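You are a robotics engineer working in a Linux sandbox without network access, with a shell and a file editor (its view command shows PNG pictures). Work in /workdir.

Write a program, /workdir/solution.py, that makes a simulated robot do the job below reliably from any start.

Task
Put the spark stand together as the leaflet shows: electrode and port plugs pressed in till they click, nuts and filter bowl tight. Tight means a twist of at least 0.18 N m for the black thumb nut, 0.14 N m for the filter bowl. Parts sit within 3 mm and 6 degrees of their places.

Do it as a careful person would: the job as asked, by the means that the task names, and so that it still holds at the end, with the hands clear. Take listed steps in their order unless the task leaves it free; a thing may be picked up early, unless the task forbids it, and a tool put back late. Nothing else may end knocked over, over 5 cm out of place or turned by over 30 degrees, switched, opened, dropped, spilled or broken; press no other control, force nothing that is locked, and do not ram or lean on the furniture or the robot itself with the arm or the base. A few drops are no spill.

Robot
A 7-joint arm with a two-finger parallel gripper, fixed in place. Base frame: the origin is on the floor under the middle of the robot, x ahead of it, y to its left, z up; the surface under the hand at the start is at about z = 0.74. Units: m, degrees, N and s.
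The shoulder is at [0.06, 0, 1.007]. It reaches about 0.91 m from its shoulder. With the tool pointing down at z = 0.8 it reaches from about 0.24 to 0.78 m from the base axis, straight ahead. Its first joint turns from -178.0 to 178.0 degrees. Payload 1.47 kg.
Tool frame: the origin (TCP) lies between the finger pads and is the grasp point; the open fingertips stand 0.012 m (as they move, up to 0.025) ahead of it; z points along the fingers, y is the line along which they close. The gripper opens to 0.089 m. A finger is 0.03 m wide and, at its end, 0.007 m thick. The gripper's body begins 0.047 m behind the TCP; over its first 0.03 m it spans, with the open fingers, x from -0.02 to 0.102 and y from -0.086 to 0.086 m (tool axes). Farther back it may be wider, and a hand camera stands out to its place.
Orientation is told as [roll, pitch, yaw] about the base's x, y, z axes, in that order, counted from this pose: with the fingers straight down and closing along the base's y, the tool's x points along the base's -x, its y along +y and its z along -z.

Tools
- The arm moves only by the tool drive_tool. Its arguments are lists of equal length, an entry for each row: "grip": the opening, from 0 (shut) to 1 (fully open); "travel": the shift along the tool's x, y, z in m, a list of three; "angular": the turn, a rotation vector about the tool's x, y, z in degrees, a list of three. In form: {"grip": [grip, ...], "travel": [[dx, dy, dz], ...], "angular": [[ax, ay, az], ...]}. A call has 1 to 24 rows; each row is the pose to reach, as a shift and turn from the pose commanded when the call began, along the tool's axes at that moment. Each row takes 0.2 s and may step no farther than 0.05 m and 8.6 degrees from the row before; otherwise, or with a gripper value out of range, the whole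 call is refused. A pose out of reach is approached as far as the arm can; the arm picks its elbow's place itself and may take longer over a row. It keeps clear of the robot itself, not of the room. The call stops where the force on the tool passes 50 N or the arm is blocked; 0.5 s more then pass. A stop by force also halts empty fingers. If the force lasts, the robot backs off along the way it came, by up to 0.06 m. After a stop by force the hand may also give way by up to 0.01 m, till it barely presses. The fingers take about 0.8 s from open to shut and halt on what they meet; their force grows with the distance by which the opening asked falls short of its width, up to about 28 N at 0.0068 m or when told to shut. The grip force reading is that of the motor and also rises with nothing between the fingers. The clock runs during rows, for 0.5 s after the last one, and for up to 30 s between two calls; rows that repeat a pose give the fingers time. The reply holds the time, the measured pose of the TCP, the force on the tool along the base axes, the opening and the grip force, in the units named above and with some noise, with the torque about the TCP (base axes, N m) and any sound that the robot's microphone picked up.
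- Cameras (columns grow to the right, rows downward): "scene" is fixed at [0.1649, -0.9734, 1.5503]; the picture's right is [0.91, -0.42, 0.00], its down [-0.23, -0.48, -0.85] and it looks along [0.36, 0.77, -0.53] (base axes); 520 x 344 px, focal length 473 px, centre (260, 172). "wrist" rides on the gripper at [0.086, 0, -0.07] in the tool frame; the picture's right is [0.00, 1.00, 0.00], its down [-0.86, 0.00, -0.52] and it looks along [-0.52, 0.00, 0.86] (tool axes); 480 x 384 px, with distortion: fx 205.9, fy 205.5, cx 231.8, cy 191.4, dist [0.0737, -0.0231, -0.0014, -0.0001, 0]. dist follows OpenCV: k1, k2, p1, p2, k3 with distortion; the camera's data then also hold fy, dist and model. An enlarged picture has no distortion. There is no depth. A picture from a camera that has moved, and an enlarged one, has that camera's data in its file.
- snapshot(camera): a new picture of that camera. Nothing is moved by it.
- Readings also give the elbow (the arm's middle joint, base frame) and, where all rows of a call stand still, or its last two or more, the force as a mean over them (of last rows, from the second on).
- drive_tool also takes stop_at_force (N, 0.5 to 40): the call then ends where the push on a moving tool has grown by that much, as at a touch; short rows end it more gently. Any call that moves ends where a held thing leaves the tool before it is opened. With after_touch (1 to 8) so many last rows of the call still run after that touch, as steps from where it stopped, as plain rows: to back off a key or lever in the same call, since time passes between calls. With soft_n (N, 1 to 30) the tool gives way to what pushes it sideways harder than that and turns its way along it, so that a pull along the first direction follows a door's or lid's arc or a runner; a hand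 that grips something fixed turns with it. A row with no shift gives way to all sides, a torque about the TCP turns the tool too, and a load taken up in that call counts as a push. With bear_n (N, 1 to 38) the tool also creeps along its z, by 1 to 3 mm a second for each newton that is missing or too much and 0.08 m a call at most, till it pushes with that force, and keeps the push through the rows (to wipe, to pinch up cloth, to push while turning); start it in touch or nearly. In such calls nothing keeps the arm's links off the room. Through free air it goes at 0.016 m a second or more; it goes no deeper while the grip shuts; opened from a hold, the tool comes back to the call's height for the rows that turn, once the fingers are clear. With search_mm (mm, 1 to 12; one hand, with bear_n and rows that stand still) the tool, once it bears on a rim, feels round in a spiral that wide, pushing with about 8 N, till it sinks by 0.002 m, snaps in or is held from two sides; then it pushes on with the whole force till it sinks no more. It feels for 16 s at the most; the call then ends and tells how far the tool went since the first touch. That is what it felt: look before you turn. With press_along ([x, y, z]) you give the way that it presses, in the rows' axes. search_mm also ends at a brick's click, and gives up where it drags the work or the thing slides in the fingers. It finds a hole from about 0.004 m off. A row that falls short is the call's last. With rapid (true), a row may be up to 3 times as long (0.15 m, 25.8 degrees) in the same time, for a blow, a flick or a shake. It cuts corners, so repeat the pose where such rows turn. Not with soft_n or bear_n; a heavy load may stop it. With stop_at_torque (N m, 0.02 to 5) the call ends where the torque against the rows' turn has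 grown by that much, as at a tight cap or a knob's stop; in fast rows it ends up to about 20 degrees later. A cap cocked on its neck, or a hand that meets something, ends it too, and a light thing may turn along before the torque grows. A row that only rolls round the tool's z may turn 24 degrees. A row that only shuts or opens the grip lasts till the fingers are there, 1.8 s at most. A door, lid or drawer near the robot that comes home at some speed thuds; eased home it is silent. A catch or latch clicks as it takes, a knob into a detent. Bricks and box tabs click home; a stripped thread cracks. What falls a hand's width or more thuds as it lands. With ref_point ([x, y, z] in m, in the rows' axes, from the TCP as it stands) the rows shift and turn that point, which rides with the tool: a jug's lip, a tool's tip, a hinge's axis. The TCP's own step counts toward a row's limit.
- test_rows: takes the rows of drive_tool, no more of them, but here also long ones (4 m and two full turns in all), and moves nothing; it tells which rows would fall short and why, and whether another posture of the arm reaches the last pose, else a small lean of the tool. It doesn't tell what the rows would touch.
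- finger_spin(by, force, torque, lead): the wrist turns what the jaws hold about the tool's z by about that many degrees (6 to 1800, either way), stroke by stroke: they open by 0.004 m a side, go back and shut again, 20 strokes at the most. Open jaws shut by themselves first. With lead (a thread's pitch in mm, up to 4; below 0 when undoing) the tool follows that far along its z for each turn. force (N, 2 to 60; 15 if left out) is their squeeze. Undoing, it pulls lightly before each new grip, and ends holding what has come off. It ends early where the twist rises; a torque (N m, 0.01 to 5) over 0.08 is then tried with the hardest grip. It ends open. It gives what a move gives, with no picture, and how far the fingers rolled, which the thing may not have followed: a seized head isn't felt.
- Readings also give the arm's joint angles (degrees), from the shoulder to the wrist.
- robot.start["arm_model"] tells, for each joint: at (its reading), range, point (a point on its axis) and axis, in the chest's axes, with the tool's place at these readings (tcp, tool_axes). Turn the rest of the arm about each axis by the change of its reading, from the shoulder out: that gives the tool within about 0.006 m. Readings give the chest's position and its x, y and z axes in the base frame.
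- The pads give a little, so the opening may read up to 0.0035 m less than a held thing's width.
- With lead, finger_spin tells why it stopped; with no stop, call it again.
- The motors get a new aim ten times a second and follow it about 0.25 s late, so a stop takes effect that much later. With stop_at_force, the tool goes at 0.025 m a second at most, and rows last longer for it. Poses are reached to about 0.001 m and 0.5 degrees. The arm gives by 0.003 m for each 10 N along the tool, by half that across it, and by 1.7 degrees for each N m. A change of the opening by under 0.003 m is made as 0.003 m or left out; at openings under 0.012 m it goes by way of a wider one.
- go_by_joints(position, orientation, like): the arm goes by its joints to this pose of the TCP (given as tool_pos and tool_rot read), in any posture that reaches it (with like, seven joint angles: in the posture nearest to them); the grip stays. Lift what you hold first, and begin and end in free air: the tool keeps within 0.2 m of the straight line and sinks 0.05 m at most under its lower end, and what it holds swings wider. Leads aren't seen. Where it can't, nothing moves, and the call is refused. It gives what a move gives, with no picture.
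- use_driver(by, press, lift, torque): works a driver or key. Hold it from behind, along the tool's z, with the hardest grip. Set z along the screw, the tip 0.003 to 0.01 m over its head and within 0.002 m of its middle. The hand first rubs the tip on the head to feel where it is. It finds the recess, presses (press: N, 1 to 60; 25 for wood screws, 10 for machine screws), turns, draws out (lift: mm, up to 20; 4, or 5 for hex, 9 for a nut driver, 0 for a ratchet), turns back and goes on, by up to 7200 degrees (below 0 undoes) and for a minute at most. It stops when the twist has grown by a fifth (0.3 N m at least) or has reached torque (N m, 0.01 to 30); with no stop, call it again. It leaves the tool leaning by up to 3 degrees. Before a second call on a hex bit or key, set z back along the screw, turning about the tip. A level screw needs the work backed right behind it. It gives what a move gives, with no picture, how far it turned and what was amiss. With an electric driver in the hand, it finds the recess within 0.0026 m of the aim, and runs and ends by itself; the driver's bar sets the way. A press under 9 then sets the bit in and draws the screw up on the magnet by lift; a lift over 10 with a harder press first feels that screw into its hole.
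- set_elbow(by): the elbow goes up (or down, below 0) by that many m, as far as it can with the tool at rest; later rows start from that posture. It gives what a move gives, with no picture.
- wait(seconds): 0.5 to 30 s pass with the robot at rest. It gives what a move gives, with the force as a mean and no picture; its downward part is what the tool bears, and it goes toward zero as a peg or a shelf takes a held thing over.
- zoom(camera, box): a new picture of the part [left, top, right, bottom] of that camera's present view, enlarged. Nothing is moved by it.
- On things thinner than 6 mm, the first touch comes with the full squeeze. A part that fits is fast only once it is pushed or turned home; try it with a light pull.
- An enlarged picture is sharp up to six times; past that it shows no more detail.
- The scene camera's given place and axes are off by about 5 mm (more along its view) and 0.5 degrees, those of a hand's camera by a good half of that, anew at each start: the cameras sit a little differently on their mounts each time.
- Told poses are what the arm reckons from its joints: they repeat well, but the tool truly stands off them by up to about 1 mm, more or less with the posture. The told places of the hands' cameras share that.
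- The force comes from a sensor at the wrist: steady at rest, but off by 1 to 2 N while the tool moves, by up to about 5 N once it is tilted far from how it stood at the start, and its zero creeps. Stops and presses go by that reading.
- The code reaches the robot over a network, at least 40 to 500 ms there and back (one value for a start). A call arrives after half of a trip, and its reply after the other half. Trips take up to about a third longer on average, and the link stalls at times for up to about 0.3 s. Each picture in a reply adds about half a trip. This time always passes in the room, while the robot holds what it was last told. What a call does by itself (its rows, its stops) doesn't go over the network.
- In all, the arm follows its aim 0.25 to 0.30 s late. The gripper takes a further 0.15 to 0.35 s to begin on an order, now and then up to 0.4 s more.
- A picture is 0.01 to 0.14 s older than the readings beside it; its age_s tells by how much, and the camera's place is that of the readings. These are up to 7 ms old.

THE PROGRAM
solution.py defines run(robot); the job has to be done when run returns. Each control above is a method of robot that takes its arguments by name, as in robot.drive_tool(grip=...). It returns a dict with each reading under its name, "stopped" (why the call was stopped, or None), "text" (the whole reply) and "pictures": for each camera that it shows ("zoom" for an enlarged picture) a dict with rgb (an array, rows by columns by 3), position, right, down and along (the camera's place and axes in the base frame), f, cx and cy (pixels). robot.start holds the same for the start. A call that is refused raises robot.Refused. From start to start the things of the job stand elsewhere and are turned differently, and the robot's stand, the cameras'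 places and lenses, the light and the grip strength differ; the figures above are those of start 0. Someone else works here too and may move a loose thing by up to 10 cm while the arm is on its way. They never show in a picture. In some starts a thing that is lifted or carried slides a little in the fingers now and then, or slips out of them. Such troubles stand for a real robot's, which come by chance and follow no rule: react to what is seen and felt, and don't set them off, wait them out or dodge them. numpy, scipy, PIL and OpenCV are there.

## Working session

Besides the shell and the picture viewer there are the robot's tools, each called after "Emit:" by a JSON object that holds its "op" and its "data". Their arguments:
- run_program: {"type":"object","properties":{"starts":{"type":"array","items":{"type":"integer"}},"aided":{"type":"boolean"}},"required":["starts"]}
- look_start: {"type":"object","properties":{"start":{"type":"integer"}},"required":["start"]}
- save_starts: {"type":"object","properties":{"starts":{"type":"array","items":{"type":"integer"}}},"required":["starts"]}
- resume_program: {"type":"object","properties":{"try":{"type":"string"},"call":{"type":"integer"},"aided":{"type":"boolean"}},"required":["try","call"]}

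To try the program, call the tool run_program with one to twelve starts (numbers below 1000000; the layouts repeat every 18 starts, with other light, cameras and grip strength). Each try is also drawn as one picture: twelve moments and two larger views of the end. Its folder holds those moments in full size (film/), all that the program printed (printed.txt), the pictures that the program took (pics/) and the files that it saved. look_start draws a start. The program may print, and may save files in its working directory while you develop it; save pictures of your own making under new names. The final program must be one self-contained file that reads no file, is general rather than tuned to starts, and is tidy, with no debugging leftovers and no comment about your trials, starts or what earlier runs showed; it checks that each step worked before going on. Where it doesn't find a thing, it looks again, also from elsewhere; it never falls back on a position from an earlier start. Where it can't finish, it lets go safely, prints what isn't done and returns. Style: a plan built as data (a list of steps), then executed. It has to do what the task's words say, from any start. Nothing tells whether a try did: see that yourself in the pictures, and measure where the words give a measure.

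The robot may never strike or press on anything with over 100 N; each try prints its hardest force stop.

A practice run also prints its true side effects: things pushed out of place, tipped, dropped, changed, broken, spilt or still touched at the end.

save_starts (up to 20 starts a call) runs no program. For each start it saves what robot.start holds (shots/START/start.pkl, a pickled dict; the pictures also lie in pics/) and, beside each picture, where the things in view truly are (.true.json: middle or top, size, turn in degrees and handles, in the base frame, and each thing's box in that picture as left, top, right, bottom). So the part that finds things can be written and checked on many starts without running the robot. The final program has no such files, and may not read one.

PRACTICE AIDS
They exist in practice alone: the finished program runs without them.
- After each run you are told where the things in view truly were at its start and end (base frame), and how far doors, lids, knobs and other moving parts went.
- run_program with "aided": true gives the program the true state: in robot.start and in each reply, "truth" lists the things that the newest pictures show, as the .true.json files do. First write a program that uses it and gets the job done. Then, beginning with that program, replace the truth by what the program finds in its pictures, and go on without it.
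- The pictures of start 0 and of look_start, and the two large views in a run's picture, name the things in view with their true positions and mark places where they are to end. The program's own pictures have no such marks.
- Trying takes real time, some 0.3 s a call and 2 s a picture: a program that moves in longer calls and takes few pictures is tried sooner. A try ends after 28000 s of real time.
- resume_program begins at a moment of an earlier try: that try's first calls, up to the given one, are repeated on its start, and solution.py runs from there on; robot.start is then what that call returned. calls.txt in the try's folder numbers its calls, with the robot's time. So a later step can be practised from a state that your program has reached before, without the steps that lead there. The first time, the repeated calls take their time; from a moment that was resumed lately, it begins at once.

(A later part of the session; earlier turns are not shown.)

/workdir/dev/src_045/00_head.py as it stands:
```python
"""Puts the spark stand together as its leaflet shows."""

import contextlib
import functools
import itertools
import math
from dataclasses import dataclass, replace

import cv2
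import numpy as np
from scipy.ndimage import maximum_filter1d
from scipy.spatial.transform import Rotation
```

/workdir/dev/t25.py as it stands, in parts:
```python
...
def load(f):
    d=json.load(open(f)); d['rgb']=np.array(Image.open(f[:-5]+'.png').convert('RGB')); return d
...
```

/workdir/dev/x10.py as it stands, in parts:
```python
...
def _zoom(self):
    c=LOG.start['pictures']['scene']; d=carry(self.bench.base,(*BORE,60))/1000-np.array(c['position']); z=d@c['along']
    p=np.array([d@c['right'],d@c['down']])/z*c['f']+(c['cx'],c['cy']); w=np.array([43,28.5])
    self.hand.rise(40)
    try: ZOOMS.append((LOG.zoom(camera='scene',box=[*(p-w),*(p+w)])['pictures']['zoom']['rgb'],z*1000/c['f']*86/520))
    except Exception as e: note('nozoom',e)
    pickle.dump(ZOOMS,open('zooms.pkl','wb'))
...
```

```bash
cd /workdir; cat src/90_plan.py
```

```text
# ---------------------------------------------------------------------------
# The plan, and carrying it out.
# ---------------------------------------------------------------------------

@dataclass(frozen=True)
class Click:
    """Press on the part's shoulder, at this height over its foot, with the fingers this far apart."""

    shoulder: float
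    opening: int


@dataclass(frozen=True)
class Screw:
    """Run the part down a thread of this length and pitch, until it is this far short of home."""

    thread: float
    pitch: float
    short: float


@dataclass(frozen=True)
class Fit:
    """One part to fit. Heights are those of the part's foot over the table."""

    kind: Kind
    at: tuple               # its place on the base
    mouth: float            # where it first meets its seat
    home: float             # where it ends
    drop: float = 0.0       # how far over its seat it is let go, to leave room for the fingertips
    push: tuple = None      # a sideways push on the base that takes up its play before it is let go
    click: Click = None
    screw: Screw = None

    @property
    def rest(self):
        """Where it comes to rest under its own weight."""
        return self.home + (self.screw.thread if self.screw else 1.0 if self.click else 0.0)

    def __str__(self):
        return f"fit the {self.kind.name}"


@dataclass(frozen=True)
class Tighten:
    """Screwed parts to turn up by turns, through rising twists, until each holds the twist it needs (N m)."""

    fits: tuple
    twists: tuple
    needs: float

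    def __str__(self):
        return "tighten the " + self.fits[0].kind.name + "s" * (len(self.fits) > 1)


@dataclass(frozen=True)
class TakeOff:
    """A fitted part to take off again and put aside."""

    fit: Fit

    def __str__(self):
        return f"take off the {self.fit.kind.name}"


@dataclass(frozen=True)
class PressAgain:
    """A fitted part that has popped out, to press home once more."""

    fit: Fit

    def __str__(self):
        return f"press the {self.fit.kind.name} home again"


# The nuts drag the plate sideways as they bite, the way that the leading one turns, and the ring under it
# would then lever the electrode out. So the first nut leads, and the plate is set on that side beforehand.
FIT_NUTS = (Fit(NUT, STUDS[0], mouth=95.5, home=77, screw=Screw(thread=6, pitch=1, short=0.3)),
            Fit(NUT, STUDS[1], mouth=95.5, home=77, screw=Screw(thread=6, pitch=1, short=0.38)))
FIT_ELECTRODE = Fit(ELECTRODE, BORE, mouth=56, home=23, click=Click(shoulder=45, opening=8))
FIT_BOWL = Fit(BOWL, FILTER_HEAD, mouth=67, home=24, screw=Screw(thread=6, pitch=2, short=0.3))
CLOSE_CHAMBER = [
    Fit(CHAMBER_RING, BORE, mouth=56, home=45),
    Fit(PLATE, BORE, mouth=95.5, home=69, push=(0, -2)),
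    *FIT_NUTS,
    Tighten(FIT_NUTS, twists=(0.1, 0.35), needs=0.18),
]
PLAN = [
    Fit(INSULATOR, BORE, mouth=40, home=22),
    FIT_ELECTRODE,
    Fit(SEAL, BORE, mouth=56, home=40, drop=3),
    *CLOSE_CHAMBER,
    Fit(SLIDE, SLOT, mouth=36, home=18),
    Fit(CARTRIDGE, FILTER_HEAD, mouth=43, home=31),
    FIT_BOWL,
    Tighten((FIT_BOWL,), twists=(0.24,), needs=0.14),
    Fit(BLUE_PLUG, PORT_IN, mouth=28.2, home=18, click=Click(shoulder=28, opening=0)),
    Fit(RED_PLUG, PORT_OUT, mouth=28.2, home=18, click=Click(shoulder=28, opening=0)),
]
RESEAT_ELECTRODE = PressAgain(FIT_ELECTRODE)
REWORKS = 3
ATTEMPTS = 9
CLOSE_ENOUGH = 1.8


class Fitter:
    """Does the steps of the plan."""

    def __init__(self, robot, plan):
        self.arm = Arm(robot)
        self.eye = Eye(self.arm)
        self.bench = Bench(self.eye, [step.kind for step in plan if isinstance(step, Fit)])
        self.hand = Hand(self.bench)
        self.last_seen = None

    def look_round(self):
        self.bench.surveyed = False
        self.bench.find_fixed_things()
        self.bench.calibrate()
        self.bench.survey([place[:3, 3] for _, place in self.bench.boards])
        self.bench.surveyed = True

    def seat(self, step, height):
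        return self.bench.base @ pose((*step.at, height))

    def at_home(self, step):
        return Part(step.kind, self.seat(step, step.home))

    def in_seat(self, step, part):
        """Whether a part stands in its seat, if not yet home."""
        local = inverse(self.bench.base) @ part.place
        return (norm(local[:2, 3] - step.at) < 2.5 and local[2, 3] < step.rest + 2.2
                and attitude_gap(step.kind, local, np.eye(4)) < 8)

    def fetch(self, step):
        """Gets the part into the hand in a grasp that fits it, standing it up first if need be.

        Gives the hand's stance at the seat, or None if the part is there already.
        """
        kind, hand = step.kind, self.hand
        for _ in range(7):
            part = self.bench.locate(kind, self.last_seen)
            note("found", part.middle.round(1), round(part.tilt), round(part.merit, 2))
            if self.in_seat(step, part):
                return None
            relief = self.bench.relief(without=part)
            taking = Reach(self.arm, equivalents(kind, part.place), relief, GAPS)
            seating = Reach(self.arm, equivalents(kind, self.seat(step, step.rest + step.drop)), relief, (12, 7))
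            move = plan_move(kind, taking, seating, hand.trusted(SEATING.get(kind, SLIGHT)))
            if move:
                note("move", move[0].slant, [round(m.cost) for m in move])
                hand.take(part, *move[:2])
                return move[2]
            if not hand.shift(part):
                hand.make_room(part)
        raise Setback(f"the {kind.name} would not stand up")

    def sight_base(self, step):
        """The pose of the base, fitted to a picture from where the hand is if enough of it shows there."""
        hand, bench = self.hand, self.bench
        view = self.eye.picture(self.seat(step, step.home)[:3, 3], 210)
        blocked = None
        if hand.kind:
            blocked = cv2.dilate(view.silhouette(hand.kind.shape.pieces, view.from_world @ view.tool @ hand.held),
                                 np.ones((11, 11)))
        cover = Relief(bench.assembly(), bench.table)
        if len(Sight(BASE, view, lambda _: (bench.base, view.camera), cover, blocked).samples(None)[0]) < 80:
            note("unseen")
            return bench.base
        base, support = fit_standing(BASE, bench.base, [view], (2.5, 1.6, 1.1, 0.8, 0.6), (2, 2, 0.5, 1),
                                     cover=cover, blocked=blocked)
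        note("base", (carry(base, (*step.at, 0)) - carry(bench.base, (*step.at, 0))).round(1), round(bearing(base[:3, 0]) - bearing(bench.base[:3, 0]), 2), round(support, 2))
        if support < 0.35:
            bench.surveyed = False
            raise Setback("the base is not where it was")
        return base

    def drift(self, step):
        """How far the seat, as seen from here, is off its known place."""
        return carry(self.sight_base(step), (*step.at, 0)) - self.seat(step, 0)[:3, 3]

    def insert(self, step, stance):
        """Brings the held part over its seat, lines it up by eye, lowers it and lets go."""
        arm, hand = self.arm, self.hand
        depth = step.mouth - step.rest - step.drop
        arm.travel(shifted(stance.tool, Z * (depth + 9)), self.bench.relief(), hand.load())
        for _ in range(4):
            hand.see_held()
            seat = self.sight_base(step) @ pose((*step.at, step.rest + step.drop))
            goal = hand.tool_for(seat, stance.tool)
            foot = carry(inverse(goal), seat[:3, 3])
            arm.line_up(shifted(goal, Z * (depth + 3)), foot)
            note("miss", (carry(arm.tool, foot) - seat[:3, 3])[:2].round(2))
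            if self.lower(goal[2, 3]) < max(depth - 8, CLOSE_ENOUGH) and hand.holding():
                if step.push:
                    for move in (2 * Z, self.bench.base[:3, :2] @ step.push, -2 * Z):
                        arm.glide(shifted(arm.aim, move))
                        note("push", arm.force)
                return hand.let_go(stance.opening)
            hand.rise(goal[2, 3] + depth + 9 - arm.tool[2, 3])
        raise Setback(f"the {step.kind.name} would not go into its place")

    def lower(self, level):
        """Lowers the tool to a level, easing the part in where it catches; tells how far it fell short."""
        arm = self.arm
        arm.line(shifted(arm.aim, Z * (level - 3 - arm.aim[2, 3])), step=1.5, stop_at_force=4)
        note("left", round(arm.tool[2, 3] - level, 1))
        searched = False
        while arm.tool[2, 3] > level + CLOSE_ENOUGH and self.hand.holding():
            before = arm.tool[2, 3]
            arm.bear(5, soft_n=1.5)
            note("eased", round(arm.tool[2, 3] - level, 1))
            if arm.tool[2, 3] > before - 1:
                if searched:
                    break
                arm.bear(8, search_mm=3)
                note("searched", round(arm.tool[2, 3] - level, 1))
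                searched = True
        return arm.tool[2, 3] - level

    def stance_over(self, step, part, held, opening):
        """The handiest pose of the hand on the axis of a part that stands in its seat."""
        relief = self.bench.relief(without=part)
        places = equivalents(step.kind, self.seat(step, step.rest))
        stance = Reach(self.arm, places, relief, (0,)).best(Grasp(held, opening, 0, 0))
        if stance is None:
            raise Setback(f"the fingers cannot get at the {step.kind.name}")
        return stance

    def clicked(self):
        """Whether the last part that clicks in was heard to snap home, and not to pop out since."""
        return self.arm.heard.rfind("snap") > self.arm.heard.rfind("pop")

    def popped(self):
        """Whether it was heard to pop out, and not to snap home since."""
        return self.arm.heard.rfind("pop") > self.arm.heard.rfind("snap")

    def press_home(self, step, part):
        """Presses on the part with the fingertips, harder and harder, until it clicks."""
        arm, click = self.arm, step.click
        tips = pose((click.shoulder + fingertip(click.opening)) * Z, TOOL_DOWN)
        stance = self.stance_over(step, part, inverse(tips), click.opening)
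        self.hand.hover(part, stance)
        goal = shifted(stance.tool, self.drift(step))
        arm.line_up(shifted(goal, 9 * Z))
        arm.line(shifted(arm.aim, -12 * Z), step=1.5, stop_at_force=4)
        note("touch", round(arm.tool[2, 3] - goal[2, 3], 1))
        if abs(arm.tool[2, 3] - goal[2, 3]) > 3:
            raise Setback(f"the {step.kind.name} does not stand right in its seat")
        for force in (12, 20, 27, 33, 38, 38):
            arm.bear(force, soft_n=3)
            note("press", force, round(arm.tool[2, 3] - goal[2, 3], 1), arm.force, arm.heard)
            if self.clicked():
                break
        arm.bear(1, soft_n=2)
        arm.set_grip(click.opening + 8)
        self.hand.rise(20)
        if not self.clicked():
            raise Setback(f"the {step.kind.name} did not click")

    def stance_round(self, step, part):
        """Goes over a part that is on its thread; gives the stance from which to turn it."""
        grasp = grasps(step.kind, 0)[0]
        stance = self.stance_over(step, part, grasp.held, round(grasp.width + 12))
        self.hand.hover(part, stance)
        height = part.place[2, 3] - self.seat(step, step.rest)[2, 3]
        return replace(stance, tool=shifted(stance.tool, self.drift(step) + Z * height))

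    def run_down(self, step, part):
        """Spins the part down its thread, stopping just short so that it does not yet clamp anything."""
        screw = step.screw
        height = part.place[2, 3] - self.seat(step, step.home)[2, 3]
        left = 360 * (screw.thread - screw.short if height > screw.thread - 1 else height - 1) / screw.pitch
        self.hand.descend(self.stance_round(step, part).tool)
        dev_total(part)
        self.arm.spin(max(left, 0), screw.pitch, torque=0.2)
        note("spun", dev_total(part, left))

    def run_off(self, step, part, stance):
        """Undoes a part till it comes off its thread, easing it back where it sticks, and keeps hold of it."""
        screw = step.screw
        Knob(self.hand, part, stance).slacken()
        self.arm.line_up(stance.tool)
        for _ in range(3):
            if "come off" in self.arm.spin(-360 * (screw.thread + 3) / screw.pitch, screw.pitch, torque=0.5):
                return
            self.arm.spin(100, screw.pitch, torque=0.2)
        raise Setback(f"the {step.kind.name} would not come off its thread")

    def tighten(self, step):
        """Turns the parts up by turns, so that they pull down evenly, and tries what each then holds."""
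        note("=====", "tighten", step.fits[0].kind.name)
        parts = [self.at_home(fit) for fit in step.fits]
        knobs = [Knob(self.hand, part, self.stance_round(fit, part)) for fit, part in zip(step.fits, parts)]
        for twist, rounds in zip(step.twists, (12, 4)):
            loose = knobs
            for _ in range(rounds):
                loose = [knob for knob in loose if not knob.stroke(twist)]
        if not all(knob.holds(step.needs, step.twists[-1]) for knob in knobs):
            for knob in knobs:
                knob.slacken()
            raise Setback(f"a twist of {step.needs} N m is not held")

    def seen_in_seat(self, step, part):
        """Looks whether the part is in its seat, and if so, how high it stands there."""
        self.hand.rise(20)
        top = self.seat(step, step.home + step.kind.height)[:3, 3]
        views = self.eye.look(top, 2 * step.kind.shape.reach + 50, 150, self.bench.relief(), 2)
        for view in views:
            keep("seat", view, kind=step.kind.name, base=self.bench.base)
        fits = [fit_standing(step.kind.shape, self.seat(step, height), views, (1.6, 1.1, 0.8, 0.6),
                             (0.5, 0.5, 2, 0.5), cover=self.bench.relief(without=part))
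                for height in np.arange(step.home, step.rest + 5, 2.0)]
        place, support = max(fits, key=lambda found: found[1])
        note("seat", (inverse(self.seat(step, step.home)) @ place)[:3, 3].round(1), round(support, 2))
        if support > 0.45:
            part.place = place
        return support > 0.45

    def check_seated(self, step, part, highest):
        """Makes sure that the part stands in its seat, and no higher than it should."""
        if not (self.seen_in_seat(step, part) and step.home - 2.5 < part.place[2, 3] - self.bench.table < highest):
            raise Setback(f"the {step.kind.name} does not sit right in its place")

    def fit_part(self, step):
        """Fits a part, from wherever it is now."""
        note("=====", step.kind.name)
        stance = self.fetch(step)
        if stance and step.click:
            self.arm.heard = ""
        part = self.insert(step, stance) if stance else next(
            part for part in self.bench.known(step.kind) if self.in_seat(step, part))
        self.last_seen = part.middle
        if step.screw or step.click:
            self.check_seated(step, part, step.rest + 2.8)
            (self.run_down if step.screw else self.press_home)(step, part)
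        self.check_seated(step, part, step.home + 2.2)
        self.bench.loose.remove(part)
        self.bench.wanted.remove(step.kind)
        self.bench.fitted[step] = Part(step.kind, pose((*step.at, step.home)))
        self.last_seen = None

    def take_off(self, step):
        """Takes a part out of its seat, if it is still there, and stands it on the table."""
        fit, hand, part = step.fit, self.hand, self.at_home(step.fit)
        note("=====", "off", fit.kind.name)
        if self.seen_in_seat(fit, part):
            grasp, stance = grasps(fit.kind, 0)[0], self.stance_round(fit, part)
            if fit.screw:
                self.run_off(fit, part, stance)
                hand.lift(part, grasp.held)
            else:
                hand.take(part, grasp, stance)
            hand.rise(fit.mouth - fit.home)
            hand.put_aside()
        del self.bench.fitted[fit]
        self.bench.wanted.append(fit.kind)

    def press_again(self, step):
        note("=====", "again", step.fit.kind.name)
        part = self.at_home(step.fit)
        self.press_home(step.fit, part)
        self.check_seated(step.fit, part, step.fit.home + 2.2)

    def free_hand(self):
        """Leaves the hand empty and clear of things, whatever it was doing."""
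        arm, hand = self.arm, self.hand
        arm.lose_aim()
        hand.rise(60 if hand.holding() else 30)
        if hand.holding():
            hand.put_aside()
        elif hand.kind:
            self.last_seen, hand.kind = hand.lost_at(), None

    def persist(self, step):
        """Does a step, starting afresh after each setback; tells whether it got done."""
        actions = {Fit: self.fit_part, Tighten: self.tighten, TakeOff: self.take_off, PressAgain: self.press_again}
        self.hand.slants_used = []
        for attempt in range(ATTEMPTS):
            try:
                if attempt:
                    self.free_hand()
                if not self.bench.surveyed or attempt in (3, 6):
                    self.look_round()
                actions[type(step)](step)
                return True
            except (Setback, self.arm.robot.Refused) as setback:
                print(f"Setback in the step to {step}: {setback}")
                note("SETBACK", setback)
        return False

    def stand_back(self):
        """Lets go of whatever is still held and lifts the hand well clear."""
        for _ in range(2):
            with contextlib.suppress(Setback, self.arm.robot.Refused):
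                self.free_hand()
        self.arm.set_grip(FULL_OPENING if self.hand.kind else self.arm.grip)
        self.hand.rise(TABLE_HEIGHT + 220 - self.arm.tool[2, 3])


def rework(done):
    """The steps that open the chamber as far as it is closed, press the electrode in anew and close it again."""
    closing = [step for step in CLOSE_CHAMBER if step in done]
    return [TakeOff(step) for step in reversed(closing) if isinstance(step, Fit)] + [RESEAT_ELECTRODE] + closing


def run(robot):
    fitter, left, done, reworks = Fitter(robot, PLAN), list(PLAN), [], 0
    while left and reworks <= REWORKS and fitter.persist(left[0]):
        done.append(left.pop(0))
        print("Done:", done[-1])
        if fitter.popped() and RESEAT_ELECTRODE not in left:
            print("The electrode was heard to pop out.")
            left = rework(done) + left
            done, reworks = [step for step in done if step not in left], reworks + 1
    fitter.stand_back()
    if left:
        print("Not done:", ", ".join(map(str, left)))
```

```bash
cd /workdir; ls runs | tail -15; ls runs/045_start63; tail -5 runs/045_start63/printed.txt; ls runs/045_start63/film; cat dev/t26.py; cat dev/x12.py; cat b.sh; cat dev/final.py
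```

```text
042_start53
043_start52
044_start52
045_start63
045_start64
045_start65
045_start66
045_start67
045_start68
045_start69
045_start70
045_start71
045_start72
045_start73
045_start75
calls.txt
film
film.png
pics
printed.txt
solution.py
Done: fit the filter bowl
Done: tighten the filter bowl
Setback in the step to fit the blue port plug: the blue port plug is not where it was
Done: fit the blue port plug
Done: fit the red port plug
00_0s.png
01_39s.png
02_115s.png
03_144s.png
04_202s.png
05_277s.png
06_393s.png
07_733s.png
08_1002s.png
09_1173s.png
10_1416s.png
11_1605s.png
import json,glob,sys,time,numpy as np
from PIL import Image
src=''.join(open(f).read() for f in sorted(glob.glob('src/*.py')))
def note(*a): pass
exec(src)
def load(f):
    d=json.load(open(f)); d['rgb']=np.array(Image.open(f[:-5]+'.png').convert('RGB')); return d
def truth(n):
    out={}
    for f in glob.glob(f'shots/{n%18}/pics/*.true.json'):
        d=json.load(open(f)); d=d['things'] if isinstance(d,dict) else d
        for t in d:
            if 'board' in t['name']: out[t['name']]=np.array(t['centre'][:2])*1000
    return list(out.values())
E=[]
for run in sorted(sum((glob.glob('runs/%s_start*'%r) for r in sys.argv[1:]),[])):
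    pics=[load(f) for f in sorted(glob.glob(f'{run}/pics/*_zoom.json'))[:14]]
    cast=colour_cast(pics[0]['rgb'])
    V=[View(p,told_pose(p)@inverse(CAMERA_ON_TOOL),88.9,np.eye(4),cast) for p in pics]
    i=max(k for k in range(3) if pics[k]['f']<250)
    base=find_base(V[i],Relief([],740)); ups=iter(V[i+1:]); boards=find_boards(V[i],lambda *a:next(ups))
    m,base,s=calibrate(V[i+3:i+8],base,Relief([],740)); T=truth(int(run.split('start')[1]))
    for v in V: v.remount(m)
    err=lambda p:min([norm(p[:2,3]-t) for t in T]+[99])
    for k,(sh,p) in enumerate(boards):
        if err(p)>30: continue
        row=[err(p)]
        for views,w in (([V[i]],(4,3,2)),([V[i],V[i+1+k]],(4,3,2)),(V[i+8+2*k:i+10+2*k],(4,3,2,1.4,1))):
            row.append(err(fit_standing(Shape([BOARD]),p,views,w)[0]))
            starts=[shifted(p,(x,y,0)) for x in (-5,0,5) for y in (-5,0,5)]
            row.append(err(max((fit_standing(Shape([BOARD]),s,views,w[1:]) for s in starts),key=lambda f:f[1])[0]))
        E.append(row)
E=np.array(E); print(len(E)); print('mean',E.mean(0).round(1)); print('max',E.max(0).round(1)); print(np.sort(E,0)[-4:].round(1))
def nut53(robot):
    f=Fitter(robot,PLAN[6:]); f.bench.base=pose((391,-496,740),turn(Z*-51))
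    f.bench.fitted={s:Part(s.kind,pose((*s.at,s.home))) for s in PLAN[:6]}
    f.arm.grip=46
    Fitter.run_down=lambda *a:(_ for _ in ()).throw(SystemError('seated'))
    print(f.persist(PLAN[6]))
def nut52(robot):
    f=Fitter(robot,PLAN); arm=f.arm; z0=arm.tool[2,3]; home=arm.tool
    def show(tag): print(tag,round(arm.tool[2,3]-z0,1),arm.force[2],arm.torque[2],round(arm.opening,1),[(t['centre'][2],t['yaw']) for t in LOG.now if 'nut' in t['name'] and t['centre'][0]>0.5])
    def look(): LOG.snapshot(camera='wrist')
    look(); show('start')
    for a in (100,270,500):
        print(a,arm.spin(a,1,0.2)); look(); show('in')
        r=arm.spin(-a-400,1,0.5); print(r); look(); show('out')
        if 'come off' in r: return
def run(robot):
    global LOG
    if not robot.start.get('pictures',{}).get('wrist'): robot.start=dict(robot.start,pictures=robot.snapshot(camera="wrist")["pictures"])
    LOG=Logged(robot)
    try: (nut53 if robot.start['tool_pos'][1]<-0.3 else nut52)(LOG)
    except Exception: print(traceback.format_exc()[-300:]); note(traceback.format_exc())
cd /workdir; cat src/*.py dev/log.py dev/$1.py > solution.py; python3 -m py_compile solution.py
import glob,re,ast,sys
parts=[]
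for f in sorted(glob.glob('/workdir/src/*.py')):
    out=[]
    for l in open(f).read().strip('\n').split('\n'):
        if re.match(r'\s+(note|keep|dev_total)\(',l):
            if out[-1].strip()=='for view in views:': out.pop()
            continue
        out.append(l.rstrip())
    parts.append('\n'.join(out))
s=parts[0]+'\n\n'+'\n\n\n'.join(parts[1:])+'\n'
open('/workdir/solution.py','w').write(s)
t=ast.parse(s)
print(len(s.split('\n')),'lines; long:',[i+1 for i,l in enumerate(s.split('\n')) if len(l)>120])
loads={n.id for n in ast.walk(t) if isinstance(n,ast.Name) and isinstance(n.ctx,ast.Load)}|{n.attr for n in ast.walk(t) if isinstance(n,ast.Attribute) and isinstance(n.ctx,ast.Load)}
import builtins
defs=set()
for n in ast.walk(t):
    if isinstance(n,(ast.FunctionDef,ast.ClassDef)): defs.add(n.name)
    if isinstance(n,ast.Name) and isinstance(n.ctx,ast.Store): defs.add(n.id)
    if isinstance(n,ast.Attribute) and isinstance(n.ctx,ast.Store): defs.add(n.attr)
    if isinstance(n,ast.alias): defs.add(n.asname or n.name)
    if isinstance(n,ast.arg): defs.add(n.arg)
    if isinstance(n,ast.ExceptHandler) and n.name: defs.add(n.name)
print('unused:',sorted(d for d in defs-loads if not d.startswith('_')))
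print('undefined:',sorted({n.id for n in ast.walk(t) if isinstance(n,ast.Name)}-defs-set(dir(builtins))))
for fn in ast.walk(t):
    if isinstance(fn,ast.FunctionDef):
        st={n.id for n in ast.walk(fn) if isinstance(n,ast.Name) and isinstance(n.ctx,ast.Store)}|{a.arg for a in fn.args.args}
        ld={n.id for n in ast.walk(fn) if isinstance(n,ast.Name) and isinstance(n.ctx,ast.Load)}
        if st-ld-{'_','self'}: print(' local',fn.name,st-ld-{'_','self'})
```

```bash
cd /workdir; cat dev/t25.py; cat dev/log.py; cat dev/x1.py; cat dev/sub.py; cat dev/measure.py | head -40
```

```text
import json,glob,pickle,time,numpy as np
from PIL import Image
src=''.join(open(f).read() for f in sorted(glob.glob('src/*.py')))
def note(*a): pass
exec(src)
def load(f):
    d=json.load(open(f)); d['rgb']=np.array(Image.open(f[:-5]+'.png').convert('RGB')); return d
class R: start=pickle.load(open('shots/15/start.pkl','rb'))
run='runs/045_start69'; fs=sorted(glob.glob(f'{run}/pics/*_zoom.json')); pics=[load(f) for f in fs[:10]]
cast=colour_cast(pics[0]['rgb'])
mk=lambda p,m=np.eye(4),o=88.9:View(p,told_pose(p)@inverse(CAMERA_ON_TOOL),o,m,cast)
V=[mk(p) for p in pics]; print([round(p['f']) for p in pics])
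i=max(k for k in range(3) if pics[k]['f']<260)
base=find_base(V[i],Relief([],740)); ups=iter(V[i+1:]); boards=find_boards(V[i],lambda *a:next(ups))
m,base,s=calibrate(V[i+3:i+8],base,Relief([],740)); print(m[:3,3].round(1),turn_of(m).round(2),s)
for sh,p in boards: print(p[:3,3].round(1),round(bearing(p[:3,0]),1))
leaf=find_leaflet(V[i]); print(leaf[:3,3].round(),bearing(leaf[:3,0]))
f=Fitter(R,PLAN); b=f.bench; b.base=base; b.boards=boards; b.leaflet=[(LEAFLET,leaf)]
views=[mk(load(x),m,10) for x in fs[-2:]]
plug=find_near(Part(RED_PLUG,resting(RED_PLUG,turn(Y*90),(732,-316),740)),views,b.floor(),b.relief()); print(plug.middle.round(1),plug.place[:3,2].round(2),plug.merit)
pickle.dump((base,[p for _,p in boards],[sh is ARGON_BOARD for sh,_ in boards],leaf,plug.place),open('dev/s69.pkl','wb'))
rel=b.relief(); places=equivalents(RED_PLUG,plug.place)
for sl in (0,45,-45,55,-55,62,-62,70,-70,90,-90,110,-110,125,-125,135,-135):
    r=Reach(f.arm,places,rel,GAPS); g=grasps(RED_PLUG,sl)
    tools=np.array(places)@inverse(g[0].held)
    print(sl,len(g),r.costs(g[0]).round(),f.arm.ease(tools,rel)[1].round(),sum(r.best(x) is not None for x in g))

# ---- dev only ----
import pickle, time, traceback
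class Logged:
    def __init__(s, robot):
        s.r=robot; s.start=robot.start; s.Refused=robot.Refused; s.n=0; s.f=open('log.txt','w'); s.truth={}; s.note(robot.start); s.t0=time.time(); s.last=robot.start; s.pics={}
    def note(s,r):
        t=r.get('truth') or []
        t=t['things'] if isinstance(t,dict) else t
        s.now=t
        for x in t: s.truth[x['name']]=x
    def say(s,*a):
        print(*a,file=s.f,flush=True)
    def __getattr__(s,name):
        def call(**k):
            try: r=getattr(s.r,name)(**k)
            except s.Refused as e:
                s.say('REFUSED',name,e); raise
            s.n+=1; s.note(r)
            opt={a:(np.round(b,3).tolist() if not isinstance(b,str) else b) for a,b in k.items() if a not in('grip','travel','angular')}
            if 'grip' in k: opt=dict(n=len(k['grip']),g=round(k['grip'][-1]*88.9,1),d=np.round(np.array(k['travel'][-1])*1000,1).tolist(),**opt)
            if 'tool_pos' in r and name not in('zoom','snapshot'):
                s.last=r
                ex={a:b for a,b in r.items() if b is not None and not a.startswith('stopped in') and a not in('text','clock','tool_pos','tool_rot','wrist_force','mean force','torque','opening','gripper_force','joint angles','elbow',"joints allow a turn about the tool's z of",'chest position','chest axes','truth','pictures')}
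                s.say(f"{s.n} {r['clock']} {name[:5]} {opt} -> {np.round(np.array(r['tool_pos'])*1000,1).tolist()} {r['tool_rot']} F{r.get('mean force',r['wrist_force'])} T{r['torque']} o{r['opening']*1000:.1f} g{r['gripper_force']} q{[round(a) for a in r['joint angles']]}",str(ex or '').replace('the force on the tool changed by as much as was asked; the commanded pose now lies on the row\'s line, as far along as the tool got','touch'))
            else: s.say(s.n,name,opt)
            return r
        return call
KEPT=[]
def keep(tag,view,**k):
    KEPT.append(dict(tag=tag,pic=dict(rgb=view.rgb,f=view.focal,cx=view.centre[0]+.5,cy=view.centre[1]+.5,position=view.told[:3,3]/1000,right=view.told[:3,0],down=view.told[:3,1],along=view.told[:3,2]),tool=view.tool,opening=view.opening,mount=inverse(view.told)@view.camera,n=LOG.n,**k))
def note(*a): LOG.say('#',*a)
TOT={}
def dev_total(part,expect=0):
    t=[t for t in LOG.now if part.kind.name==t['name'] and norm(np.array(t['centre'][:2])*1000-part.place[:2,3])<8]
    if not t: return '?'
    key=[k for k in TOT if norm(np.array(k)-part.place[:2,3])<8]; y=t[0]['yaw']
    if not key: TOT[tuple(part.place[:2,3])]=(0,y); return 0
    tot,p=TOT[key[0]]; tot+=expect+wrapped(p-y-expect); TOT[key[0]]=(tot,y)
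    return round(tot-(2160 if part.kind is NUT else 1080))
_run=run
def run(robot):
    global LOG
    LOG=Logged(robot)
    import builtins
    def quiet(*a):
        if 'Done:' not in str(a[0]): builtins.print(*a)
    globals()['print']=lambda *a,**k: builtins.print(*a,**k) if k else quiet(*a)
    try: _run(LOG)
    except Exception: print(traceback.format_exc()[-300:]); note(traceback.format_exc())
    note('END',LOG.last['clock'],round(time.process_time()))
    pickle.dump(KEPT,open('kept.pkl','wb'))
def sub(f,a,b,n=1):
    f='/workdir/src/'+f if '/' not in f else f
    s=open(f).read(); assert s.count(a)>=1,(f,a); open(f,'w').write(s.replace(a,b) if n==0 else s.replace(a,b,n))
import pickle,sys
exec(open('src/00_head.py').read()); exec(open('src/10_geom.py').read())
from scipy.ndimage import map_coordinates
class V:
    def __init__(s,p):
        s.rgb=p['rgb']; s.img=cv2.GaussianBlur(np.sqrt(p['rgb'].astype(np.float32)+8)*16,(0,0),0.9)
        R=np.c_[p['right'],p['down'],p['along']]; u,_,vt=np.linalg.svd(R)
        s.told=pose(np.array(p['position'])*1000,u@vt); s.f=p['f']; s.c=np.array([p['cx'],p['cy']])-OFF
    def px(s,P): return P[:,:2]/P[:,2:]*s.f+s.c
OFF=0.5
def match(v,uv,n,w):
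    ts=np.arange(-w-1,w+1.01,0.5); t=np.c_[-n[:,1],n[:,0]]
    acc=0
    for k in (-2,0,2):
        q=(uv[:,None]+n[:,None]*ts[:,None]+t[:,None]*k).astype(np.float32)
        acc=acc+cv2.remap(v.img,q[...,0],q[...,1],cv2.INTER_LINEAR,borderMode=cv2.BORDER_REPLICATE)
    g=np.linalg.norm(acc[:,2:]-acc[:,:-2],axis=-1)/3; ts=ts[1:-1]
    pk=(g[:,1:-1]>=g[:,:-2])&(g[:,1:-1]>g[:,2:])
    sc=np.where(pk,np.minimum(g[:,1:-1],15)*np.exp(-.5*(ts[1:-1]/(w*.6))**2),0)
    i=sc.argmax(1)+1; r=np.arange(len(uv))
    a,b,c=g[r,i-1],g[r,i],g[r,i+1]
    off=ts[i]+0.25*(a-c)/np.minimum(a-2*b+c,-1e-6)
    return off,np.where(sc.max(1)>0,b,0)
def solve(build,D,sig,camfrom,views,wins,draw=None,quiet=False):
    """build(D)->Shape ; camfrom(D,k)->pose of model in camera k"""
    keys=[k for k in D if sig.get(k,sig['*'])>0]; D0=dict(D); D=dict(D)
    S=np.array([sig.get(k,sig['*']) for k in keys])
    for wmm in wins:
        sh=build(D); terms=[]
        for k,v in enumerate(views):
            T=camfrom(D,k); eye=inverse(T)[:3,3]; ppm=v.f/norm(eye); sp=max(1.0,6/ppm)
            prims=[]
            for j,s in enumerate(sh.solids+sh.holes):
                P,Tn=s.edges(eye,sp)
                steps=np.r_[0,.5,1,1.5,np.arange(2,100,1.5)]
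                ok=~sh.holds(P[:,None]+unit(eye-P)[:,None]*steps[:,None],0.12).any(1)
                uv=v.px(carry(T,P)); d=v.px(carry(T,P+Tn*.1))-uv
                ok&=(uv>4).all(1)&(uv<[475,379]).all(1)&(np.linalg.norm(d,axis=1)>0.02*ppm)
                if not ok.any(): continue
                t=unit(d[ok]); n=np.c_[-t[:,1],t[:,0]]
```

```bash
cd /workdir; cat runs/045_start69/printed.txt | tail -14; tail -5 runs/045_start69/calls.txt; wc -l runs/045_start69/calls.txt; time python3 dev/t25.py 2>&1 | cut -c1-200; python3 - <<'E'
import json,glob
for f in glob.glob('shots/15/pics/*.true.json'):
    d=json.load(open(f)); d=d['things'] if isinstance(d,dict) else d
    for t in d: print(f[-20:],t['name'],t['centre'],t.get('yaw'))
E
```

```text
Done: fit the filter cartridge
Done: fit the filter bowl
Done: tighten the filter bowl
Done: fit the blue port plug
Setback in the step to fit the red port plug: the fingers cannot get at the red port plug
Setback in the step to fit the red port plug: the fingers cannot get at the red port plug
Setback in the step to fit the red port plug: the fingers cannot get at the red port plug
Setback in the step to fit the red port plug: the fingers cannot get at the red port plug
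Setback in the step to fit the red port plug: the fingers cannot get at the red port plug
Setback in the step to fit the red port plug: the fingers cannot get at the red port plug
Setback in the step to fit the red port plug: the fingers cannot get at the red port plug
Setback in the step to fit the red port plug: the fingers cannot get at the red port plug
Setback in the step to fit the red port plug: the fingers cannot get at the red port plug
Not done: fit the red port plug
781 1891.9 s zoom
782 1896.8 s drive_tool
783 1898.2 s drive_tool
784 1899.5 s drive_tool
785 1901.2 s drive_tool
785 runs/045_start69/calls.txt
[215, 597, 600, 417, 385, 353, 435, 353, 373, 372]
[-2.8 -2.7  1.4] [-0.28  0.14 -0.1 ] 0.7046430843126616
[ 639.8 -202.7  739.7] -90.2
[647.2 339.5 740.2] -85.6
[889.  75. 740.] -90.00000000000001
[ 732.3 -315.8  749.6] [0.98 0.19 0.01] 0.8891719852905519
0 5 [inf inf inf inf inf inf] [-99. -99. -99. -99. -99. -99.] 0
45 224 [inf inf inf inf inf inf] [-99. -99. -99. -99. -99. -99.] 0
-45 224 [inf inf inf inf inf inf] [-99. -99. -99. -99. -99. -99.] 0
55 218 [inf inf inf inf inf inf] [-99. -99. -99. -99. -99. -99.] 0
-55 218 [inf inf inf inf inf inf] [-99. -99. -99. -99. -99. -99.] 0
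62 216 [inf inf inf inf inf inf] [-99. -99. -99. -99. -99. -99.] 0
-62 216 [inf inf inf inf inf inf] [-99. -99. -99. -99. -99. -99.] 0
70 216 [inf inf inf inf inf inf] [-99. -99. -99. -99. -99. -99.] 0
-70 216 [inf inf inf inf inf inf] [-99. -99. -99. -99. -99. -99.] 0
90 220 [inf inf inf 21. inf inf] [-99. -99. -99.  12. -99. -99.] 0
-90 220 [inf inf inf inf 31. inf] [-99. -99. -99. -99.   7. -99.] 0
110 228 [ 4. inf inf 14. inf inf] [ 26. -99.  -3.  41. -99. -99.] 0
-110 228 [inf  7. inf inf 18. inf] [-99.  26. -99. -99.  22.  -3.] 0
125 232 [ 7. inf 17. 18. inf inf] [ 38. -99.  24.  45. -99. -99.] 0
-125 232 [inf  8. inf inf 18. 19.] [-99.  38. -99. -99.  45.  24.] 0
135 239 [ 9. inf 19. 20. inf inf] [ 40. -99.  31.  32. -99. -99.] 0
-135 239 [inf  8. inf inf 17. 19.] [-99.  40. -99. -99.  43.  32.] 0
/000_wrist.true.json spark stand base [0.592, 0.068, 0.788] -66.0
/000_wrist.true.json ceramic insulator [0.495, 0.435, 0.755] 87.0
/000_wrist.true.json sealing ring [0.644, 0.294, 0.762] -85.0
/000_wrist.true.json copper chamber ring [0.643, 0.362, 0.762] -108.0
/000_wrist.true.json sample table plate [0.717, 0.345, 0.764] -85.0
/000_wrist.true.json window slide [0.64, -0.25, 0.771] -90.0
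/000_wrist.true.json filter cartridge [0.621, -0.081, 0.751] -170.0
/000_wrist.true.json brass electrode [0.574, 0.284, 0.779] -85.0
/000_wrist.true.json black thumb nut [0.645, -0.151, 0.757] -44.0
/000_wrist.true.json black thumb nut [0.718, -0.25, 0.757] -90.0
/000_wrist.true.json filter bowl [0.538, -0.124, 0.77] -117.0
/000_wrist.true.json blue port plug [0.683, -0.199, 0.759] -170.0
/000_wrist.true.json red port plug [0.732, -0.316, 0.749] -79.0
/000_wrist.true.json plug stand [0.565, -0.267, 0.756] -90.0
/000_wrist.true.json plug stand [0.565, -0.212, 0.756] -90.0
/000_wrist.true.json argon line board [0.64, -0.2, 0.75] -90.0
/000_scene.true.json spark stand base [0.592, 0.068, 0.788] -66.0
/000_scene.true.json ceramic insulator [0.495, 0.435, 0.755] 87.0
/000_scene.true.json sealing ring [0.644, 0.294, 0.762] -85.0
/000_scene.true.json copper chamber ring [0.643, 0.362, 0.762] -108.0
/000_scene.true.json sample table plate [0.717, 0.345, 0.764] -85.0
/000_scene.true.json window slide [0.64, -0.25, 0.771] -90.0
/000_scene.true.json filter cartridge [0.621, -0.081, 0.751] -170.0
/000_scene.true.json brass electrode [0.574, 0.284, 0.779] -85.0
/000_scene.true.json black thumb nut [0.645, -0.151, 0.757] -44.0
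/000_scene.true.json black thumb nut [0.718, -0.25, 0.757] -90.0
/000_scene.true.json filter bowl [0.538, -0.124, 0.77] -117.0
/000_scene.true.json blue port plug [0.683, -0.199, 0.759] -170.0
/000_scene.true.json red port plug [0.732, -0.316, 0.749] -79.0
/000_scene.true.json plug stand [0.565, -0.267, 0.756] -90.0
/000_scene.true.json plug stand [0.565, -0.212, 0.756] -90.0
/000_scene.true.json argon line board [0.64, -0.2, 0.75] -90.0
real	0m9.924s
user	0m9.989s
sys	0m0.194s
```

```bash
cd /workdir; python3 - <<'E'
from PIL import Image
import glob
fs=sorted(glob.glob('runs/045_start69/pics/*_zoom.png'))
print(len(fs),fs[-2:])
ims=[Image.open(f).convert('RGB') for f in (fs[0],fs[-2],fs[-1])]
W=sum(i.width for i in ims); m=Image.new('RGB',(W,ims[0].height)); x=0
for i in ims: m.paste(i,(x,0)); x+=i.width
m.save('dev/z.png')
E
```

```text
157 ['runs/045_start69/pics/832_zoom.png', 'runs/045_start69/pics/834_zoom.png']
```

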